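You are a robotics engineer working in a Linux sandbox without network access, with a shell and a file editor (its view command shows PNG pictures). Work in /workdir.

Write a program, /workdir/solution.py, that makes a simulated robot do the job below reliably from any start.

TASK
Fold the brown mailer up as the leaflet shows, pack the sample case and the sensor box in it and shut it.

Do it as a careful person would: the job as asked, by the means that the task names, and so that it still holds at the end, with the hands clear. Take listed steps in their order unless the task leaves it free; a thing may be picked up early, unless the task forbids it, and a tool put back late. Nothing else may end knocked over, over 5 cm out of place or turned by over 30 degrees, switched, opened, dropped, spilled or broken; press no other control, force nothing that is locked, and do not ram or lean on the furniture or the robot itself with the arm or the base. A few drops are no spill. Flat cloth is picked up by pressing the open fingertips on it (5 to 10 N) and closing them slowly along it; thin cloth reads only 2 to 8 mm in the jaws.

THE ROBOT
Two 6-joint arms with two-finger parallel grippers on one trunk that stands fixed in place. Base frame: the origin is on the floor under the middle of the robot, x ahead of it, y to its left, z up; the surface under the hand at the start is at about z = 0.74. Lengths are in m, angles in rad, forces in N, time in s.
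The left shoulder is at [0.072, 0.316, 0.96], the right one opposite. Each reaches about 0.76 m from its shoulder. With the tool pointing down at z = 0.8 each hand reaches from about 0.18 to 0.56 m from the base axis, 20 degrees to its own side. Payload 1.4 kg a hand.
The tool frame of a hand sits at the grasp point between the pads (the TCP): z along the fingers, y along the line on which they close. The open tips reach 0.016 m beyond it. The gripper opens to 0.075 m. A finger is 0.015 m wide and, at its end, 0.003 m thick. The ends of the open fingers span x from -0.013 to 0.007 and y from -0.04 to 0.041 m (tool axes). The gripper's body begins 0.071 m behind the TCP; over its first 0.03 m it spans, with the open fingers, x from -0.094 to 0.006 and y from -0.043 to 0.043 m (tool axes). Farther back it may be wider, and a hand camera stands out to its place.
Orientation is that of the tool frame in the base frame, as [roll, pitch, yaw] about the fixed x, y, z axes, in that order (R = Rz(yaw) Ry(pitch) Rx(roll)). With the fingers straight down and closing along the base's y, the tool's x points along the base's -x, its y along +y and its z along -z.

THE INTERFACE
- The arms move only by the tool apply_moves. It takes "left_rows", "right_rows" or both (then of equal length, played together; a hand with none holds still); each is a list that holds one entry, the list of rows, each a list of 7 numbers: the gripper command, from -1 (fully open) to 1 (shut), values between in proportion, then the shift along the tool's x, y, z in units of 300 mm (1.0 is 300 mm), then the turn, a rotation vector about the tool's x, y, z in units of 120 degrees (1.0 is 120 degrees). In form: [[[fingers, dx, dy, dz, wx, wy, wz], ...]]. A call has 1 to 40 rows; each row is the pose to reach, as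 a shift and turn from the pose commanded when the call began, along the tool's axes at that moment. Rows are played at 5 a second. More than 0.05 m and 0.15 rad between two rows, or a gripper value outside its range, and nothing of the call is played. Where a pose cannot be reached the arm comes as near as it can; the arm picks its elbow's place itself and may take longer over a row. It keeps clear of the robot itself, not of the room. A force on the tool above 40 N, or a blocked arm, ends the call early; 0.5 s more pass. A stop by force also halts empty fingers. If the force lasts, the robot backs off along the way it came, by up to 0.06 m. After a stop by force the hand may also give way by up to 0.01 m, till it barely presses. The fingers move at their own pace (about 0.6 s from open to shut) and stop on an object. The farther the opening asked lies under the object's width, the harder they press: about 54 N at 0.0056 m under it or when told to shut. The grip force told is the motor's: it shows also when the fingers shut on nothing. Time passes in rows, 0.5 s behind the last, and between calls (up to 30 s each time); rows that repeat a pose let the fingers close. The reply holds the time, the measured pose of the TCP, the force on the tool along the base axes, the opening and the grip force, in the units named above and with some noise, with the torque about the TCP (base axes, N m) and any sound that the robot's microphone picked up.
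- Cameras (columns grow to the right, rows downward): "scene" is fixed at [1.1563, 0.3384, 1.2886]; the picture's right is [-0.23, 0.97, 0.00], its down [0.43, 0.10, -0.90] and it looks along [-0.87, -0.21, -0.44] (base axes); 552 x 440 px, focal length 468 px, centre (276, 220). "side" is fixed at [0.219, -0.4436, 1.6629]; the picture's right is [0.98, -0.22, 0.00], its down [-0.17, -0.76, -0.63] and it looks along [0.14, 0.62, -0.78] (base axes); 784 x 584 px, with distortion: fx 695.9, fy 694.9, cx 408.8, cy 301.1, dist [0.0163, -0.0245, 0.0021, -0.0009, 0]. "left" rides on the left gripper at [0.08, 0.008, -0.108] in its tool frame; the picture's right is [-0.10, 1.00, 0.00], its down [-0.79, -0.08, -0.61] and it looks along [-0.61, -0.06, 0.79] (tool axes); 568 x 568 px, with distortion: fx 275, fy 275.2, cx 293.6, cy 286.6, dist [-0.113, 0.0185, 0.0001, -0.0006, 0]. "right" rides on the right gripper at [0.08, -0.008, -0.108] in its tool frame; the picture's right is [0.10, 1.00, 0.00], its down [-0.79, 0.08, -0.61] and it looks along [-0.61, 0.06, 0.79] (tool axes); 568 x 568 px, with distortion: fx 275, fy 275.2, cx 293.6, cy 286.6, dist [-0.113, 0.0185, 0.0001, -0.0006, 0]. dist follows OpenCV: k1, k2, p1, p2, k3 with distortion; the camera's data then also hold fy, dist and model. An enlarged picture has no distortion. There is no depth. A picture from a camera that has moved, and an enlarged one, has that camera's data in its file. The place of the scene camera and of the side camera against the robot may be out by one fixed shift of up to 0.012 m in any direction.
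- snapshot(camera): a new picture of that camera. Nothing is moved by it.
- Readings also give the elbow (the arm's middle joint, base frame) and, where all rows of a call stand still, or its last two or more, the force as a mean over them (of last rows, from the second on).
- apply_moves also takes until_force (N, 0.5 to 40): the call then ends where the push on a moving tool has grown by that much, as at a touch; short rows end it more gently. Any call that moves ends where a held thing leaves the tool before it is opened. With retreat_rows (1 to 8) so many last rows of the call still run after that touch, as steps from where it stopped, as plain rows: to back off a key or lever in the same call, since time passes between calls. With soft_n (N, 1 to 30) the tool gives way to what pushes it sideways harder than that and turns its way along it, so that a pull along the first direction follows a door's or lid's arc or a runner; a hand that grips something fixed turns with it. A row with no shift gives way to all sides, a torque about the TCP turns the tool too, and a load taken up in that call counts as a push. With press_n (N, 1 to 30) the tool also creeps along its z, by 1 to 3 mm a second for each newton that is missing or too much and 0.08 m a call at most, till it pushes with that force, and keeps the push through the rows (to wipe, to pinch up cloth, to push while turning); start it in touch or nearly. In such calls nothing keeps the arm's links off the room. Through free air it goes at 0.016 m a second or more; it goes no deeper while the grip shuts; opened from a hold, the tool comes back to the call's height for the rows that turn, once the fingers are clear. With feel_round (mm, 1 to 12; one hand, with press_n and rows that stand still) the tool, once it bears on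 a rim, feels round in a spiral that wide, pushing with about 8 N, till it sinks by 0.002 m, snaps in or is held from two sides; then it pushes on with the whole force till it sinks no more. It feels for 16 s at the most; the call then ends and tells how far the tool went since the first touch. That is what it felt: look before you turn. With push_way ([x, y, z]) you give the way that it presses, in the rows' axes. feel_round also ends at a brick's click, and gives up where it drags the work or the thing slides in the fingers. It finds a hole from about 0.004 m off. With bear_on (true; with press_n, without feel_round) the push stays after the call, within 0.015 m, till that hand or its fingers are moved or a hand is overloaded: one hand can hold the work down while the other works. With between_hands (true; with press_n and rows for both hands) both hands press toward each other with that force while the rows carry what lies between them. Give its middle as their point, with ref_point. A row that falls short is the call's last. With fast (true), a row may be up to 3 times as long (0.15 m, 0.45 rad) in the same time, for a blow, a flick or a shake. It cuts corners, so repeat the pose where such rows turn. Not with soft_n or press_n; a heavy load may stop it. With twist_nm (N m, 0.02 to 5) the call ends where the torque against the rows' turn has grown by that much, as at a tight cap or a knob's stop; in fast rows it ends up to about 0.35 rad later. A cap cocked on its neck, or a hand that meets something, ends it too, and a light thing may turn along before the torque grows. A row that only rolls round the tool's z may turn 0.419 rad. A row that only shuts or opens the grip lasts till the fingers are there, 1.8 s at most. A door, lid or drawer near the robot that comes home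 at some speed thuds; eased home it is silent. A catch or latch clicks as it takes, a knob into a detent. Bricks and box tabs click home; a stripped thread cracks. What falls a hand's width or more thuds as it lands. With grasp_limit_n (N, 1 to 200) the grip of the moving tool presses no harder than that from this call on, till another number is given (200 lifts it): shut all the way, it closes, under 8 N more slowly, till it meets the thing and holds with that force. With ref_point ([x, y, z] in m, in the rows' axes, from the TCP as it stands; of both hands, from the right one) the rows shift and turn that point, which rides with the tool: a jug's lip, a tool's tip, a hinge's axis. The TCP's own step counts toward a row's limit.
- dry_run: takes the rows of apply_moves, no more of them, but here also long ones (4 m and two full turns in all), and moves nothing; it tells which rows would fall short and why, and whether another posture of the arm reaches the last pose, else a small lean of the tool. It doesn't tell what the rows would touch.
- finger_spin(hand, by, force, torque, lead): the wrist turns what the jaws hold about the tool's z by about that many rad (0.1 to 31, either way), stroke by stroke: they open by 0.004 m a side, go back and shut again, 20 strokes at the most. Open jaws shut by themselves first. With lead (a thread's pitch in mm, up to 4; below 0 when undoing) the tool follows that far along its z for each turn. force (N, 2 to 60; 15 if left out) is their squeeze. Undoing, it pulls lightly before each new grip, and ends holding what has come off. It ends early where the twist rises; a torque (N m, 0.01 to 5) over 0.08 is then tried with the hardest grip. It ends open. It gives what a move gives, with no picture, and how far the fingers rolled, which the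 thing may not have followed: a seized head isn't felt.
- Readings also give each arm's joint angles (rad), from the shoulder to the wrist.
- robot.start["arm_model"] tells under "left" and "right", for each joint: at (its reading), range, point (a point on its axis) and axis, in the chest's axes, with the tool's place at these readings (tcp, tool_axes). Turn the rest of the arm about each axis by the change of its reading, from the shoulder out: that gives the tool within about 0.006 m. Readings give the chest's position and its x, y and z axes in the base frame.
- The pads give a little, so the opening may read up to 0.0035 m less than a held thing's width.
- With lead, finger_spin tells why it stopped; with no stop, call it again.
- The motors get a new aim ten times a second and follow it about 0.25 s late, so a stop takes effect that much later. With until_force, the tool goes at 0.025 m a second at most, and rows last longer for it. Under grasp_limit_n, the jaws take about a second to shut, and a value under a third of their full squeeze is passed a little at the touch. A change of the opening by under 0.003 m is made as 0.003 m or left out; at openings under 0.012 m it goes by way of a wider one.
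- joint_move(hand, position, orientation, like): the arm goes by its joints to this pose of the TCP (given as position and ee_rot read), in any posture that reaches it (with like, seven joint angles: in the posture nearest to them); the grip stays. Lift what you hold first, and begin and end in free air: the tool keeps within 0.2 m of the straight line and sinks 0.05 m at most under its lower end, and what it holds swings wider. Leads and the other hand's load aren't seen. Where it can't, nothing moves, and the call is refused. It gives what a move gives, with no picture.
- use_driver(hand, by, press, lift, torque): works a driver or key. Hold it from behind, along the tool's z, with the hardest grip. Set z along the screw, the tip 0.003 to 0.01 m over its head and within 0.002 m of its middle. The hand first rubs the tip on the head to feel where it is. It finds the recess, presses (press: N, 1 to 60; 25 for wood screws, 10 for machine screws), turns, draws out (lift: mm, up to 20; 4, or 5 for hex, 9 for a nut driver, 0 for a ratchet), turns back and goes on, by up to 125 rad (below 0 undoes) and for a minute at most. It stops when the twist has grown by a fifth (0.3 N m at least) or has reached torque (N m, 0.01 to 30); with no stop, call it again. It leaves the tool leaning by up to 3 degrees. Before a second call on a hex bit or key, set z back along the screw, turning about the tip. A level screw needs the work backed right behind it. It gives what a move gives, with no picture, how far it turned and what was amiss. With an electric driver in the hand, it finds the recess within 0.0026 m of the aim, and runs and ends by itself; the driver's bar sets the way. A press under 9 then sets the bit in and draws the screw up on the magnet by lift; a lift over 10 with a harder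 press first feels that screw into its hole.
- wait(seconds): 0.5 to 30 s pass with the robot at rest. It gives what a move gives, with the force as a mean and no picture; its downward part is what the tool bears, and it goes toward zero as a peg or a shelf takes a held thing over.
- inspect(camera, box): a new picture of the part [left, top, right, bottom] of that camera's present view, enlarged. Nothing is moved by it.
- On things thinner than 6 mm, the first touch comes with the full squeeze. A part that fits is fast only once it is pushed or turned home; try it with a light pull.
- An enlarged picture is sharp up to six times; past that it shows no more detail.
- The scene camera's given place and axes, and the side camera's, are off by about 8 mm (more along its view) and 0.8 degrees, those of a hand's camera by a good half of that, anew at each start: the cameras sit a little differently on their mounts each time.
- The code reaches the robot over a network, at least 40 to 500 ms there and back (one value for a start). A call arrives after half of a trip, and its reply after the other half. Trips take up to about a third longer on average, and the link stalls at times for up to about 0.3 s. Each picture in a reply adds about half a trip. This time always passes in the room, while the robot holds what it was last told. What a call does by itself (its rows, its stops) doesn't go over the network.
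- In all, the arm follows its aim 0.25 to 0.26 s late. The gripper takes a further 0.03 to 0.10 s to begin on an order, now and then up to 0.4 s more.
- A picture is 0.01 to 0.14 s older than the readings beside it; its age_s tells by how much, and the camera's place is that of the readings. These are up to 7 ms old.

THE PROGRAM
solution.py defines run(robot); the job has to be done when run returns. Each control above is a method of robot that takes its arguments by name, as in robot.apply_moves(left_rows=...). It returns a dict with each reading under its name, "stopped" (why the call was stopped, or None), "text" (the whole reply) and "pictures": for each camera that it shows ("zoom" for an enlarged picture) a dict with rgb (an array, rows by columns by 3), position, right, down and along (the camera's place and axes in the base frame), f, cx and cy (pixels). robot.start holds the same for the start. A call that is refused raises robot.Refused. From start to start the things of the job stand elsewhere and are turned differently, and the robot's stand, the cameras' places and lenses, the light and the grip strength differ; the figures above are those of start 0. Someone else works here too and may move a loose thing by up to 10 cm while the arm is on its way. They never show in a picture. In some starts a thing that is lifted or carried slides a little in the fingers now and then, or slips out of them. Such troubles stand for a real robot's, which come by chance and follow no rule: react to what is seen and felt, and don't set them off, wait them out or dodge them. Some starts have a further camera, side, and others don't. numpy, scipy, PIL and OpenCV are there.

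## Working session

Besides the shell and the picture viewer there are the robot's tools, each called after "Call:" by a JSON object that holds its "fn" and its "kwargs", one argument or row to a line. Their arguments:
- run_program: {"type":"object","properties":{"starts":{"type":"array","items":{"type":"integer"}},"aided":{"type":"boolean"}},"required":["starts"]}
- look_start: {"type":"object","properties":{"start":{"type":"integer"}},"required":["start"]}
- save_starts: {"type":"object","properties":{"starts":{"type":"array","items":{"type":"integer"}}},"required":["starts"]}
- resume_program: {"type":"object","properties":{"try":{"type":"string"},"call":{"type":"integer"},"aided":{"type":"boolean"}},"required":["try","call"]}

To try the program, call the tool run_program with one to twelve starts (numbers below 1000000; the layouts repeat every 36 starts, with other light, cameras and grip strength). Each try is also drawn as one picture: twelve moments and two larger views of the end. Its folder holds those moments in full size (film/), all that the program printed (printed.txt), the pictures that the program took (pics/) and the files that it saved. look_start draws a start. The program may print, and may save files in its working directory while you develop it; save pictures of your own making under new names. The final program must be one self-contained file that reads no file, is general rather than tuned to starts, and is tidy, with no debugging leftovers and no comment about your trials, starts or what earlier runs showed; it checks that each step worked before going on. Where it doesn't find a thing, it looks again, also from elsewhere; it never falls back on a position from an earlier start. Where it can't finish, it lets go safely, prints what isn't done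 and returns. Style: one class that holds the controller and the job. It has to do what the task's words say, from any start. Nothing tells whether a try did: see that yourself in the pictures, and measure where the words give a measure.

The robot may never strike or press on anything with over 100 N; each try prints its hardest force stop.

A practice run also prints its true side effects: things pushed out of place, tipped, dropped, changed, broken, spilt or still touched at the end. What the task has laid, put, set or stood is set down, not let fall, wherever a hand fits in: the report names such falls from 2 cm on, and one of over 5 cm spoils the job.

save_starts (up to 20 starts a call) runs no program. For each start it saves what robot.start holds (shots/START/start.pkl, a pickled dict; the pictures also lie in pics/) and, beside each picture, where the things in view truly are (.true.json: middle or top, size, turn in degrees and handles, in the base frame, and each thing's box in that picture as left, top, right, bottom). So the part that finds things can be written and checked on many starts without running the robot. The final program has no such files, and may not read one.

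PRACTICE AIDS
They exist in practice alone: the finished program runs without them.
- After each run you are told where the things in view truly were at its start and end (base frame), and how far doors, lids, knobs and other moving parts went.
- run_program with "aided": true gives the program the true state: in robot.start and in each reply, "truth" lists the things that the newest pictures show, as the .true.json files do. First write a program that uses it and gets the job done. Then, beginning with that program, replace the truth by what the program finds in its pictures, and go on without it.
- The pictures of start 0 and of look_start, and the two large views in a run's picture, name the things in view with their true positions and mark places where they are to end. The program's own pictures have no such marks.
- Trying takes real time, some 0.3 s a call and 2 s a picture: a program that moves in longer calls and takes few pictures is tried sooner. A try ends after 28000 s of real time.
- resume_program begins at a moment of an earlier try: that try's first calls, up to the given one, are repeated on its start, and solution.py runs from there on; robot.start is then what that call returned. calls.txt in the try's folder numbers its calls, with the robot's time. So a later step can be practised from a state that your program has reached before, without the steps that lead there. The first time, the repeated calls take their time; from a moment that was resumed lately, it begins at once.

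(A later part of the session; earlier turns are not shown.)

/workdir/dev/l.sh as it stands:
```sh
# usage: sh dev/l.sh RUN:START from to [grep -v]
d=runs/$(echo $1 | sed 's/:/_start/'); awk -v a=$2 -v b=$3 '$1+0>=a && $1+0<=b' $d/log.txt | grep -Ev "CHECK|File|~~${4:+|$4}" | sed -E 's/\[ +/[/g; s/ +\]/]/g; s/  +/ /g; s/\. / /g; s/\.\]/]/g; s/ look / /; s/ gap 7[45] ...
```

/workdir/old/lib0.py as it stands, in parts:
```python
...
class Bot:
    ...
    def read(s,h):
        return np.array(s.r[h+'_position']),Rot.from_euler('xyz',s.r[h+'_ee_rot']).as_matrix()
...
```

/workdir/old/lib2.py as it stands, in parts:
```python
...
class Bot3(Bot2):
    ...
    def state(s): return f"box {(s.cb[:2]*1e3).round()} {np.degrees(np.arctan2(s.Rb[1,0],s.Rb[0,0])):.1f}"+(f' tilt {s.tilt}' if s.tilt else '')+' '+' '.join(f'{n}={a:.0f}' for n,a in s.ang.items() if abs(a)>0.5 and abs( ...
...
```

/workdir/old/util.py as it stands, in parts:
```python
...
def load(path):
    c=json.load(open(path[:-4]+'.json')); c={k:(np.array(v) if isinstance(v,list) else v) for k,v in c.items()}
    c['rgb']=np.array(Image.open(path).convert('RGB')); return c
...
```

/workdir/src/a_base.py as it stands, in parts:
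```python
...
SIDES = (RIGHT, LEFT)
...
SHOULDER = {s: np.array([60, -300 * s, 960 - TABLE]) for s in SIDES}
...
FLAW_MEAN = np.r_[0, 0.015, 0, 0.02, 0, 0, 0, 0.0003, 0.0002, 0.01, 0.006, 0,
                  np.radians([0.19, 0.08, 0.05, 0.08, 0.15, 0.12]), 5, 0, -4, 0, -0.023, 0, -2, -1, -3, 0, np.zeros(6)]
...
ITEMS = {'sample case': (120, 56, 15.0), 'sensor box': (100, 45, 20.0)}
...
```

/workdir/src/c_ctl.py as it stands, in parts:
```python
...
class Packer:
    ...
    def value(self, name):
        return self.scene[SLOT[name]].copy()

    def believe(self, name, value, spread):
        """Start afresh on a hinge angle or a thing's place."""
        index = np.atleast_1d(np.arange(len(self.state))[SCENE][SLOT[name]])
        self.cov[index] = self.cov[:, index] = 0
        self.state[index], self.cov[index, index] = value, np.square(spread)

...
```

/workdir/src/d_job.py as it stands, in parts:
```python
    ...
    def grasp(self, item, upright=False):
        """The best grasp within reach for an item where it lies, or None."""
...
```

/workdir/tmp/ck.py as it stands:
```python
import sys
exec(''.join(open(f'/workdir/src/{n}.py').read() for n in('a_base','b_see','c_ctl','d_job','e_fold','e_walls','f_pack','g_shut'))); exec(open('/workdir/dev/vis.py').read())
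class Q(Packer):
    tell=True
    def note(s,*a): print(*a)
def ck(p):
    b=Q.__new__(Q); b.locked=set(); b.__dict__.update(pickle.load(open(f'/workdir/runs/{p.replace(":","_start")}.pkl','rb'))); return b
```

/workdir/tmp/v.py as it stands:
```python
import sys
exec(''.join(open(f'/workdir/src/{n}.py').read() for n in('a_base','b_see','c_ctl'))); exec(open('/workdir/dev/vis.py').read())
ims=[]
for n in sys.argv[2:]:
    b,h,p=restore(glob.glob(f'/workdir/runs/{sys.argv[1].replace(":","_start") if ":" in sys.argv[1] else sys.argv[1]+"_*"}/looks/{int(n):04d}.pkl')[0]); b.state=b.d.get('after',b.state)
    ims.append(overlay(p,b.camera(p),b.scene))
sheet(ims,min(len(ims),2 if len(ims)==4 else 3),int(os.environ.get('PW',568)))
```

```bash
cd /workdir; cat src/b_see.py; python3 tmp/v.py 098:0 323 407; ls runs/098_start0/looks | tail -20 | tr '\n' ' '
```

```text
# ---------------------------------------------------------------- seeing

def project(picture, points):
    """Pixels of points given in the camera's frame; what lies behind or far aside falls outside the picture."""
    xy = points[..., :2] / np.maximum(points[..., 2:], 1e-3)
    x, y = xy[..., 0], xy[..., 1]
    k1, k2, p1, p2, _ = picture.get('dist', [0] * 5)
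    r2 = np.minimum(x * x + y * y, 4)
    scale = 1 + r2 * (k1 + r2 * k2) + 2 * (p1 * y + p2 * x)
    return np.stack([picture['f'] * (x * scale + p2 * r2) + picture['cx'],
                     picture.get('fy', picture['f']) * (y * scale + p1 * r2) + picture['cy']], -1)


def mounted(picture):
    """The camera's pose as the motors read it."""
    return pose(frame(picture['along'], picture['right']), 1000 * np.array(picture['position']) - TABLE * Z)


def pixels(picture, camera, points):
    return project(picture, (points - camera[:3, 3]) @ camera[:3, :3])


def sample(image, uv, border=0):
    uv = np.clip(uv, -99, 9999).astype('f4').reshape(len(uv), -1, 2), uv.shape[:-1]
    values = cv2.remap(image, uv[0], None, cv2.INTER_LINEAR, borderValue=border)
    return values.reshape(uv[1] + image.shape[2:])


def develop(picture, camera, arms, grey):
    """Add to a picture what is read from it: colours, where it shows card, and where no arm hides the view."""
    picture['light'] = cv2.GaussianBlur(picture['rgb'].astype('f4'), (0, 0), 0.7) + 40
    smooth = cv2.GaussianBlur(picture['light'], (0, 0), 1.0)
    picture['tint'] = tint = np.log(smooth[..., [0, 1]] / smooth[..., [1, 2]]) - grey
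    picture['card'] = np.clip((tint.sum(2) - 0.1) / 0.08, 0, 1) * (tint.min(2) > 0.02).astype('f4')
    rows, columns = (size // 3 for size in tint.shape[:2])
    lens = np.array([[picture['f'], 0, picture['cx']], [0, picture['fy'], picture['cy']], [0, 0, 1]])
    uv = (grid(range(rows), range(columns))[:, None, ::-1] + 0.5) * tint.shape[0] / rows - 0.5
    xy = cv2.undistortPoints(uv, lens, np.array(picture['dist'], float))[:, 0]
    sights, radii = (arms[:, :3] - camera[:3, 3]) @ camera[:3, :3], arms[:, 3] * 1.1 + 3.5
    tangents = (sights ** 2).sum(1) - radii ** 2
    hidden = unit(np.c_[xy, np.ones(len(xy))]) @ sights[tangents > 0].T > np.sqrt(tangents[tangents > 0])
    picture['clear'] = cv2.resize(1 - hidden.any(1).reshape(rows, columns).astype('f4'), tint.shape[1::-1])


def cast(poses, eye, points):
    """For rays from the eye through points: the share of the way to the first face hit, and that face's normal."""
    normals = PLANES[..., :3] @ poses[:, :3, :3].transpose(0, 2, 1)
    height = ((eye - poses[:, None, :3, 3]) * normals).sum(2) + PLANES[..., 3]
    rate = (normals.astype('f4') @ (points - eye).T.astype('f4')) + np.float32(1e-9)
    share = -height.astype('f4')[..., None] / rate
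    enter = np.where(rate < 0, share, 0)
    first = enter.max(1)
    first[(first >= np.where(rate > 0, share, np.inf).min(1)) | (first <= 0)] = 99
    body, ray = first.argmin(0), np.arange(len(points))
    return first[body, ray], normals[body, enter[body, :, ray].argmax(1)], body


def edge_points(edges, poses, shift=0):
    T = poses[edges[:, 0].astype(int)]
    return np.einsum('nij,nj->ni', T[:, :3, :3], edges[:, 1:4] + shift) + T[:, :3, 3]


def visible(picture, camera, scene):
    """The edge points that should show: their rows, pixels, normals, weights, and on which side no card lies."""
    poses, eye = placed(scene), camera[:3, 3]
    points = edge_points(EDGES, poses)
    keep = sample(picture['clear'], pixels(picture, camera, points)) > 0.99
    edges, points = EDGES[keep], points[keep]
    keep = (1 - cast(poses, eye, points)[0]) * np.linalg.norm(points - eye, axis=1) < 1.0
    edges, points = edges[keep], points[keep]
    uv = pixels(picture, camera, points)
    way, across = edge_points(edges, poses, edges[:, 4:7]) - points, edge_points(edges, poses, edges[:, 7:] * Z) - points
    along = pixels(picture, camera, points + way) - uv
    normal = unit(along + 1e-9) @ [[0, 1], [-1, 0]]
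    aside = unit(np.cross(points - eye, way))
    aside *= 4 / ((pixels(picture, camera, points + aside) - uv) * normal).sum(1)[:, None]
    (near, face, body), (far, other, second) = cast(poses, eye, points - aside), cast(poses, eye, points + aside)
    rise = ((near[:, None] * (points - aside - eye) - far[:, None] * (points + aside - eye)) * face).sum(1)
    differ = ((face * other).sum(1) < 0.93) | (abs(rise) > 5) | (np.maximum(near, far) == 99)
    band = abs(((pixels(picture, camera, points + across) - uv) * normal).sum(1))
    keep = differ & (np.minimum(near, far) < 99) & ((((points - eye) * across).sum(1) > 0) | (band > 4))
    bare = ((far == 99) | (second >= len(PANELS))) * 1 - ((near == 99) | (body >= len(PANELS)))
    weight = np.minimum(np.linalg.norm(along, axis=1) / 1.5, 1.5)
    return edges[keep], uv[keep], normal[keep], weight[keep], bare[keep]


def steps_across(picture, edges, uv, normal, bare, reach):
    """Strength and exact offset of the brightness steps along each edge point's normal."""
    offsets = np.arange(-reach - 5, reach + 6)
    line = uv[:, None] + offsets[:, None] * normal[:, None]
    along = (normal @ [[0, 2], [-2, 0]])[:, None]
    light = sum(sample(picture['light'], line + k * along, (40,) * 3) for k in (-1, 0, 1))
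    card, clear = sample(picture['card'], line), sample(picture['clear'], line)
    step = np.linalg.norm((light[:, 2:] - light[:, :-2]) / (light[:, 2:] + light[:, :-2]), axis=2)
    before, here, after = step[:, 3:-5], step[:, 4:-4], step[:, 5:-3]
    strength = np.maximum(here - 0.02, 0) / (here + 0.04) * ((here >= before) & (here > after))
    strength *= np.minimum(clear[:, 2:-8], clear[:, 8:-2]) > 0.99
    low, high, bare = card[:, :-10], card[:, 10:], bare[:, None]
    inside, outside = np.where(bare > 0, low, high), np.where(bare > 0, high, low)
    fits = np.where(bare, np.maximum(inside, card[:, 5:-5]) * (1 - 0.6 * outside), 0.8 * np.maximum(low, high))
    strength *= np.where(edges[:, :1] < len(PANELS), fits, 1)
    exact = offsets[5:-5] + np.clip((before - after) / (2 * (before + after - 2 * here) - 1e-9), -0.5, 0.5)
    return strength.astype('f4'), exact.astype('f4')


def align(slope, weight, strength, exact, starts, blurs, spent):
    """Pull many starts onto the steps found, coarse to fine; slope is pixels per unit of spread."""
    reach, rows, size = strength.shape[1] // 2, np.arange(len(slope)), slope.shape[1]
    squares = (slope[:, :, None] * slope[:, None]).reshape(len(slope), -1).astype('f4')

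    def blurred(table, blur):
        return cv2.GaussianBlur(table, (0, 1), blur, borderType=cv2.BORDER_CONSTANT) * blur * 2.507

    def cells(z):
        return rows, np.clip(np.rint(z @ slope.T).astype(int) + reach, 0, 2 * reach)

    z = starts
    for blur in blurs:
        mass = blurred(strength, blur) + 1e-6
        goal, trust = blurred(strength * exact, blur) / mass, weight[:, None] * mass / (mass + 0.3) / (1 + blur ** 2)
        for _ in range(2):
            at = cells(z)
            information = (trust[at].astype('f4') @ squares).reshape(-1, size, size) + np.eye(size)
            z = np.linalg.solve(information, ((trust[at] * goal[at]) @ slope - spent)[..., None])[..., 0]
    return z, np.minimum(mass[cells(z)], 0.8), information


def fit(picture, camera, scene, doubt):
    """Fit the scene's edges to a picture.

    The unknowns are a step of the camera and a change of the scene, with covariance `doubt`.
    Gives a score, the change, its covariance, and for each body how much of it showed and how well.
    """
    root, rng = np.linalg.cholesky(doubt), np.random.default_rng(0)
    z = np.zeros(len(doubt))
    for tries, blurs in ((96, (6, 3, 1.5)), (32, (3, 1.5)), (1, (1.5, 1.1))):
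        change = root @ z
        edges, uv, normal, weight, bare = visible(picture, stepped(camera, change[:6]), scene + change[6:])
        if len(edges) < 20:
            return -1e3, 0 * z, doubt, np.zeros(len(BODIES)), np.zeros(len(BODIES))
        points, slope = edge_points(edges, placed(scene + change[6:])), []
        for k, nudge in enumerate(np.diag(np.sqrt(np.diag(doubt)) * 1e-2)):
            moved = edge_points(edges, placed(scene + (change + nudge)[6:])) if k >= 6 else points
            shifted = pixels(picture, stepped(camera, (change + nudge)[:6]), moved)
            slope.append(((shifted - uv) * normal).sum(1) / nudge[k])
        slope = np.transpose(slope) @ root
        reach = int(np.clip(3 * np.percentile(np.linalg.norm(slope, axis=1), 95), 10, 70)) if tries > 1 else 8
        strength, exact = steps_across(picture, edges, uv, normal, bare, reach)
        starts = rng.normal(size=(tries, len(z))) * np.linspace(0, 1.5, tries)[:, None]
        if tries < 96:
            starts *= rng.random(starts.shape) < 0.15
        step, match, information = align(slope, weight, strength, exact, starts, blurs, z)
        score = (match - 0.25) @ weight - 0.5 * ((z + step) ** 2).sum(1)
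        best = score.argmax()
        z = z + step[best]
    body = edges[:, 0].astype(int)
    shown = np.bincount(body, weight, len(BODIES))
    quality = np.bincount(body, weight * (match[0] > 0.25), len(BODIES)) / np.maximum(shown, 1e-6)
    return score[0], root @ z, root @ np.linalg.solve(information[0], root.T), shown, quality


def colours(picture, camera):
    """Add maps (0 to 1) of the colours that the items have, bright ones judged against the table."""
    red_green, green_blue = picture['tint'].transpose(2, 0, 1)
    light, card = picture['light'].mean(2), picture['card']
    spots = pixels(picture, camera, grid(range(300, 660, 15), range(-380, 460, 15), [0]))
    bare = sample(light, spots)[(sample(picture['clear'], spots) > 0.99) & (sample(card, spots) < 0.1)]
    bright = np.clip((light / (np.median(bare) if len(bare) > 20 else 120) - 1.3) / 0.15, 0, 1)
    maps = {'white': bright * (1 - card) * (red_green + green_blue > -0.15),
            'blue': (-red_green - green_blue - 0.15) / 0.1, 'red': (red_green - np.maximum(green_blue, 0) - 0.15) / 0.1,
            'green': (np.minimum(-red_green, 2 * green_blue + 0.03) - 0.03) / 0.05}
    picture.update({name: np.clip(image, 0, 1).astype('f4') for name, image in maps.items()})


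def shade(views, colour, points):
    """How much of a colour the views show at the points, and how many views show each."""
    found = seen = 0
    for picture, camera in views:
        uv = pixels(picture, camera, points)
        clear = sample(picture['clear'], uv)
        found, seen = found + clear * sample(picture[colour], uv), seen + clear
    return found, seen


TABLE_CELLS = grid(range(100, 900, 8), range(-720, 720, 8), [0]).reshape(100, 180, 3)


def table_cell(points):
    return (points[..., 1::-1] - TABLE_CELLS[0, 0, 1::-1]) / 8


def table_map(views, blank_pose):
    """For each cell, how far it lies inside the free table top; the blank and small things do not count."""
    (white, seen), (card, _) = (shade(views, colour, TABLE_CELLS) for colour in ('white', 'card'))
    covered = np.zeros(seen.shape, 'u1')
    cv2.fillConvexPoly(covered, cv2.convexHull(np.rint(table_cell(carried(blank_pose, OUTLINE))).astype('i4')), 1)
    card = card * (1 - cv2.dilate(covered, np.ones((9, 9), 'u1')))
    beyond = cv2.morphologyEx((white + card > 0.4 * seen - 0.01).astype('u1'), cv2.MORPH_CLOSE, np.ones((3, 3), 'u1'))
    _, labels, stats, _ = cv2.connectedComponentsWithStats(beyond)
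    beyond &= stats[labels, cv2.CC_STAT_AREA] > 220
    return 8 * cv2.distanceTransform(1 - beyond, cv2.DIST_L2, 5)


def marks(thing, scene):
    """Points of a thing with the colour they should show (weight above 0) or should not."""
    if thing == 'sample case':
        rim = np.vstack([grid((-54, 0, 54), (-22, 22), [15]), grid((-54, 0, 54), (-14, 14), [15])])
        return [(rim, 'blue', 0.6), (grid((15, 30, 45), (-12, 12), [19]), 'red', 0.4)]
    if thing == 'sensor box':
        ring = np.vstack([grid((-40, 0, 40), (-48, 48), [0]), grid((-76, 76), (-20, 20), [0])])
        return [(grid(range(-44, 45, 22), (-19, -8, 3), [20]), 'white', 0.7),
                (grid(range(-44, 45, 22), (13, 19), [20]), 'green', 0.5), (ring, 'white', -0.7)]
    if thing == 'blank':
        points = grid(range(-270, 271, 36), range(-160, 360, 36), [CARD / 2])
        off = np.array([from_things(np.r_[point, 0][None], placed(0 * scene))[:len(PANELS)].min() for point in points])
        return [(points[off <= 0], 'card', 1), (points[(off > 15) & (off < 60)], 'card', -1)]
    angles = {name: scene[SLOT[name]] for name in HINGES}
    points = []
    for name, (_, _, _, outline) in PANELS.items():
        corners = cv2.convexHull(np.array(outline, 'f4'))[:, 0]
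        corners = corners - 7 * unit(corners - corners.mean(0))
        points.extend(carried(folded(name, angles), np.c_[corners, np.full(len(corners), CARD / 2)]))
    return [(np.array(points), 'card', 1)]


def hunt(views, marked, middle, spread, table=None):
    """The x, y and yaw within `spread` of `middle` at which the marks fit the views best, and how well."""
    def score(places):
        cos, sin = polar(places[:, 2:])
        total = 0 if table is None else np.minimum(sample(table, table_cell(places[:, :2])) / 20 - 1, 0)
        for points, colour, weight in marked:
            x, y, z = points.T
            world = np.stack([places[:, :1] + cos * x - sin * y, places[:, 1:2] + sin * x + cos * y, z + 0 * cos], -1)
            found, seen = shade(views, colour, world.astype('f4'))
            total = total + weight * ((found + 0.03) / (seen + 0.1)).mean(1)
        return total

    rng = np.random.default_rng(0)
    places = middle + rng.uniform(-1, 1, (8000, 3)) * spread
    for size in (16, 9, 5, 2.5):
        best = places[np.argsort(-score(places))[:int(6 * size)]]
        places = np.vstack([best, np.repeat(best, 25, 0) + rng.normal(size=(25 * len(best), 3)) * [size, size, size / 2]])
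    scores = score(places)
    return places[scores.argmax()], scores.max()


def apex(picture, uv):
    """Pixel of the fingertip that is expected near uv, if it stands out against card."""
    left, top = np.rint(uv).astype(int) - 32
    window = cv2.resize(picture['rgb'][top:top + 76, left:left + 64, 0], None, fx=4, fy=4, interpolation=cv2.INTER_CUBIC)
    dark, light = np.percentile(window, [3, 75])
    count, labels = cv2.connectedComponents((window < (dark + light) / 2).astype('u1'))
    if light - dark < 70 or not labels[-1].any():
        return None
    finger = labels == np.bincount(labels[-1])[1:].argmax() + 1
    first = np.argmax(finger.sum(1) > 6)
    widths = finger[first:first + 48].sum(1) / 4
    if first == 0 or len(widths) < 48 or not (5 < widths[16] < 12 and 12 < widths[47] < 22):
        return None
    return np.array([left + (np.nonzero(finger[first:first + 8])[1].mean() + 0.5) / 4 - 0.5, top + first / 4 - 0.5])


0369.pkl 0375.pkl 0397.pkl 0407.pkl 0415.pkl 0417.pkl 0419.pkl 0421.pkl 0424.pkl 0426.pkl 0428.pkl 0430.pkl 0433.pkl 0435.pkl 0437.pkl 0439.pkl 0442.pkl 0444.pkl 0446.pkl 0448.pkl 
```

View /workdir/tmp/a.png

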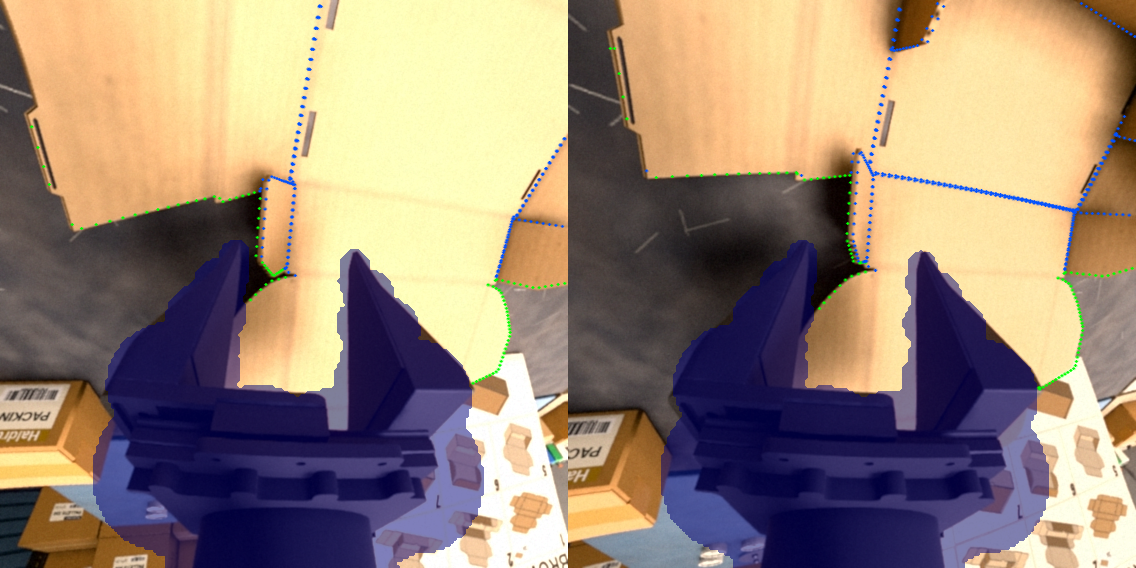

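```bash
cd /workdir; cat dev/vis.py; W=170 sh dev/l.sh 098:35 462 520 'tips' | sed -E 's/ (r|l)(r|i)[=:]-?[0-9](![-0-9]+)?(\([-0-9.]+\))?//g' | head -30; python3 tmp/v.py 098:35 477 515
```

```text
import json,glob,pickle,time,sys,os
os.environ.setdefault('OMP_NUM_THREADS','1')
from PIL import Image
np.set_printoptions(precision=2,suppress=True,linewidth=200)
def loadpic(path):
    c=json.load(open(path[:-4]+'.json')); c['rgb']=np.array(Image.open(path).convert('RGB')); return c
def campose(c): return pose(np.array([c['right'],c['down'],c['along']]).T,np.array(c['position'])*1e3-[0,0,TABLE])
def overlay(pic,cam,scene,k=1,col=None):
    im=pic['rgb'].copy(); im[pic['clear']<0.5]=im[pic['clear']<0.5]//2+np.array([0,0,60],'u1'); im=cv2.resize(im,None,fx=k,fy=k,interpolation=cv2.INTER_CUBIC)
    e,uv,n,w,bare=visible(pic,cam,scene)
    for p,b in zip(uv,bare): cv2.circle(im,tuple(np.rint(((p+.5)*k-.5)*16).astype(int)),int(14*max(1,k*0.7)),(0,255,0) if b else (0,80,255),-1,cv2.LINE_AA,4)
    return im
def sheet(ims,cols,w=None,out='tmp/a.png'):
    if w: ims=[cv2.resize(i,(w,w*i.shape[0]//i.shape[1]),interpolation=cv2.INTER_AREA) for i in ims]
    ims=list(ims)+[ims[0]*0]*(-len(ims)%cols); Image.fromarray(np.vstack([np.hstack(ims[i:i+cols]) for i in range(0,len(ims),cols)])).save(out)
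def hinge_name(n):
    n=n.replace('brown mailer ',''); s=1 if n.startswith('right') else -1
    for k,v in (('tuck flap','flap'),('wing',('wing',s)),('lid','lid'),('front ear',('front ear',s)),('back ear',('back ear',s)),('outer',('outer',s)),('top',('ridge',s)),('inner',('inner',s)),('front wall','front'),('back wall','back')):
        if k in n: return v
def truth_scene(things,scene=None):
    sc=np.full(SCENE_SIZE,np.nan) if scene is None else scene.copy()
    for t in things:
        c=np.array(t.get('centre',[0,0,0]))*1e3
        if t['name']=='brown mailer': sc[:3]=c[0],c[1],t['yaw']
        elif t['name'] in ITEMS: sc[SLOT[t['name']]]=c[0],c[1],t['yaw'],t['foot_top_z'][0]*1e3-TABLE
        elif 'now' in t: sc[SLOT[hinge_name(t['name'])]]=t['now']
    return sc
def restore(path):
    """a Packer as it was at a stored look"""
    d=pickle.load(open(path,'rb')); b=Packer.__new__(Packer)
    for k in('state','cov','sent','push','grey','joints','gap','heading','mount'): setattr(b,k,d[k])
    b.trim={s:np.zeros(3) for s in SIDES}; b.reply=d['reply']; h=d['h']; rgb=cv2.imdecode(d['jpg'],1)
    class R:
        def snapshot(camera): return {'pictures':{camera:dict(d['pic'],rgb=rgb)}}
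    b.robot=R; b.d=d; return b,h,b.shoot(h)
462 r 0.61 d[-0.6 -2 0.2] box[407.5 6.5 -89.1] e[-0.5 0.5 -0.1] lid=38(0.7) flap=57!46(0.4) rw=84!87(0.2)
462 == tuck
467 backed l err [-1.9 -0.9 -1.1] gap 0.0 flap:46 rw:87
468 r 0.66 d[-0.1 1.2 0.1] box[405.7 6.9 -88.7] e[-0.3 0.9 -0.7] flap=55!46(0.5) rw=84!87(0.2)
476 bent r err [3 -1.2 -2.5] gap 51.4 lid:54 flap:126 rw:88
477 r 0.90 d[0 0.7 -0] box[405.1 6.9 -88.7] e[-0.9 0.9 -0.7] lid=63!54(0.8) flap=81!126(0.9) rw=84!88(-)
477 MISHAP the flap slipped off the finger ['shut', 'f', 'tuck']
501 r 0.79 d[0 -0.1 0.2] box[403.5 3.8 -86.9] e[0.5 -3.2 -0.9] lid=40(0.8) flap=71(0.6) rw=88(0.8)
501 l 0.80 d[0.1 1.1 0.1] box[402.8 3.8 -86.8] e[-0.2 -3.2 -0.8] lw=87(0.7)
501 r 0.73 d[-0.1 -0.4 0.1] box[403.2 3.8 -86.9] e[0.2 -3.2 -0.9]
501 == tuck
505 backed l err [-1.6 -0.3 -1.2] gap 0.0 box[402 7 -86]
506 r 0.88 d[-0.5 0.4 0.1] box[402.8 3.3 -86.9] e[0.8 -3.7 -0.9]
514 bent r err [0.7 8.6 0.1] gap 51.8 lid:44 flap:134
515 r 0.76 d[-0 1.3 0.2] box[401.8 3.3 -86.9] e[-0.2 -3.7 -0.9] lid=44(0.7) flap=97!134(0.8)
515 MISHAP the flap slipped off the finger ['shut', 'f', 'tuck']
```

View /workdir/tmp/a.png

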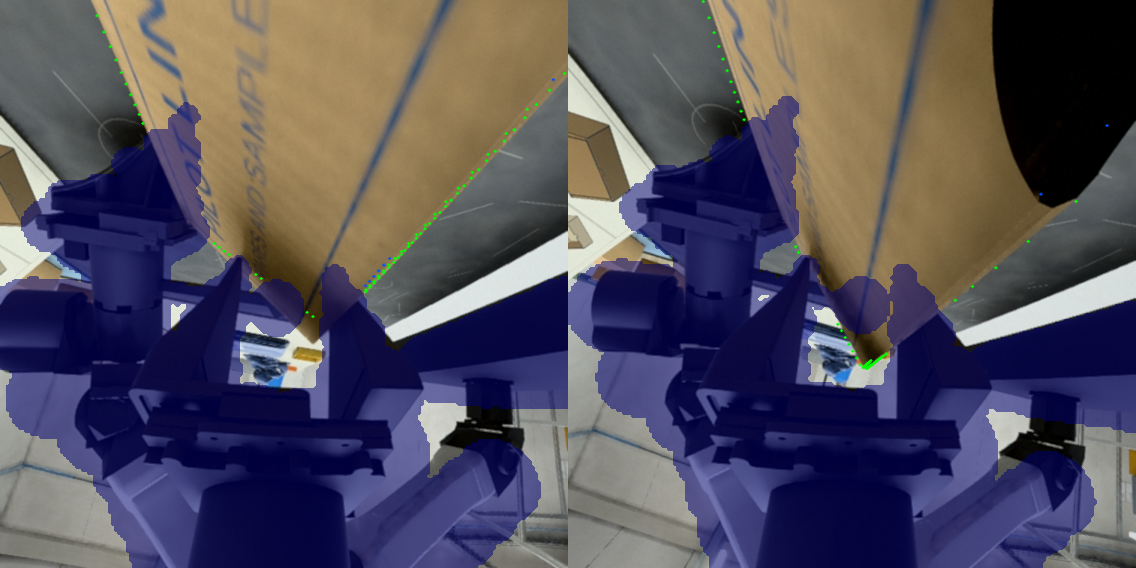

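```bash
cd /workdir; W=170 sh dev/l.sh 098:13 30 66 'tips' | head -16; cat > tmp/t.py <<'E'
exec(open('/workdir/tmp/ck.py').read())
np.set_printoptions(precision=0,suppress=True,linewidth=200)
L=pickle.load(open('tmp/layouts.pkl','rb')); print(type(L),list(L.items())[0] if isinstance(L,dict) else L[0])
E
python3 tmp/t.py | cut -c1-600
```

```text
31 l 0.91 d[0.4 0.3 1.9] box[400.5 74.3 -113.1] e[-12.5 0.3 -0.1]
33 l 0.88 d[-0.4 -1.1 -0.2] box[400.2 73 -113] e[-12.8 -1 -0]
34 depth 800.0
34 sample case [641 407.8 -90.2] 0.74
34 sensor box [482.3 -324.4 124.3] 1.04
34 == clear_away
34 MISHAP the sample case is out of reach ['f', 'clear_away', 'pick']
54 l 0.93 d[-4.2 7.5 -0] box[408.2 73 -113] e[-4.8 -1 0] sampl[638.6 407.9 -91.5](0.3)e[-11.4 -5.1 -0.5] senso[480.9 -324.2 124.2](1.0)e[-5.1 1.8 0.2]
54 r 0.92 d[1.8 -6.5 -0.1] box[409.5 72.8 -112.9] e[-3.5 -1.2 0.1] sampl[640.1 408.5 -91.5](0.8)e[-9.9 -4.5 -0.5]
54 r 0.98 d[0.1 0.4 0.3] box[409.5 73 -112.9] e[-3.5 -1 0.1]
54 == clear_away
56 l 0.94 d[1.5 -1.3 2.5] box[409.6 73.1 -112.9] e[-3.4 -0.9 0.1] sampl[644.9 410.4 -90.6](1.0)e[-5.1 -2.6 0.4]
56 TIGHT ['left'] {'limit': -6}
58 grasp l err [-8.2 9.4 7.5] gap 44.7 box[413 74 -113]
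59 TIGHT ['left'] {'limit': -71}
60 > stopped in row 4 (left hand): the force on the tool passed its limit at 40 N (the readings are from after the stop); the commanded pose is now the measured one
<class 'dict'> (0, {'brown mailer': {'name': 'brown mailer', 'centre': [0.276, 0.125, 0.741], 'size': [0.216, 0.133, 0.003], 'yaw': -59.0, 'tilt': 0, 'foot_top_z': [0.74, 0.743], 'box': [-13, 205, 110, 316]}, 'sample case': {'name': 'sample case', 'centre': [0.415, 0.515, 0.749], 'size': [0.12, 0.056, 0.019], 'yaw': 140.0, 'tilt': 0, 'foot_top_z': [0.74, 0.759], 'box': [262, 270, 328, 330]}, 'brown mailer inside': {'name': 'brown mailer inside', 'top': [0.279, 0.127, 0.743], 'size': [0.172, 0.106], 'yaw': -59.0}, 'sensor box': {'name': 'sensor box', 'centre': [0.397, -0.258, 0.75], 'size': [0.
```

```bash
cd /workdir; cat > tmp/t.py <<'E'
exec(open('/workdir/tmp/ck.py').read())
np.set_printoptions(precision=0,suppress=True,linewidth=200)
L=pickle.load(open('tmp/layouts.pkl','rb'))
b=ck('098:13/survey34'); b.state[:68]=np.r_[FLAW_MEAN,FLAW_MEAN]
for k,l in L.items():
    out=[]
    for item in ITEMS:
        if item not in l: continue
        t=l[item]; b.believe(item,(t['centre'][0]*1e3,t['centre'][1]*1e3,t['yaw'],0),1); g=b.grasp(item)
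        r=min(np.linalg.norm(SHOULDER[s][:2]-b.value(item)[:2]) for s in SIDES)
        if g is None: out.append(f'{item[:3]} NONE {b.value(item)[:3]} r{r:.0f}')
        elif g[1][2,2]>-0.999: out.append(f'{item[:3]} lean{np.degrees(np.arccos(-g[1][2,2])):.0f} across{np.degrees(np.arcsin(abs(g[1][1,2]))):.0f} {b.value(item)[:3]} r{r:.0f}')
    if out: print(k,*out)
E
python3 tmp/t.py
```

```text
2 sam lean12 across0 [576. 309.  44.] r516
6 sam lean6 across6 [583. 426. -78.] r538
8 sam lean12 across0 [ 545.  495. -177.] r523 sen lean36 across5 [ 704. -140.   39.] r664
9 sam lean12 across0 [ 540.  487. -173.] r515 sen lean24 across0 [ 630. -147. -137.] r590
13 sam NONE [650. 413. -91.] r601
17 sen lean24 across0 [ 612. -170. -129.] r567
21 sam lean12 across0 [ 571.  337. -124.] r512
22 sam lean24 across0 [610. 527.   6.] r595 sen lean24 across0 [ 624. -143.   23.] r585
28 sam lean12 across0 [ 237.  484. -169.] r255
30 sam lean24 across0 [614. 409.  15.] r565 sen lean24 across0 [ 606. -156. -111.] r565
34 sen lean12 across0 [ 594. -283.   33.] r534
```

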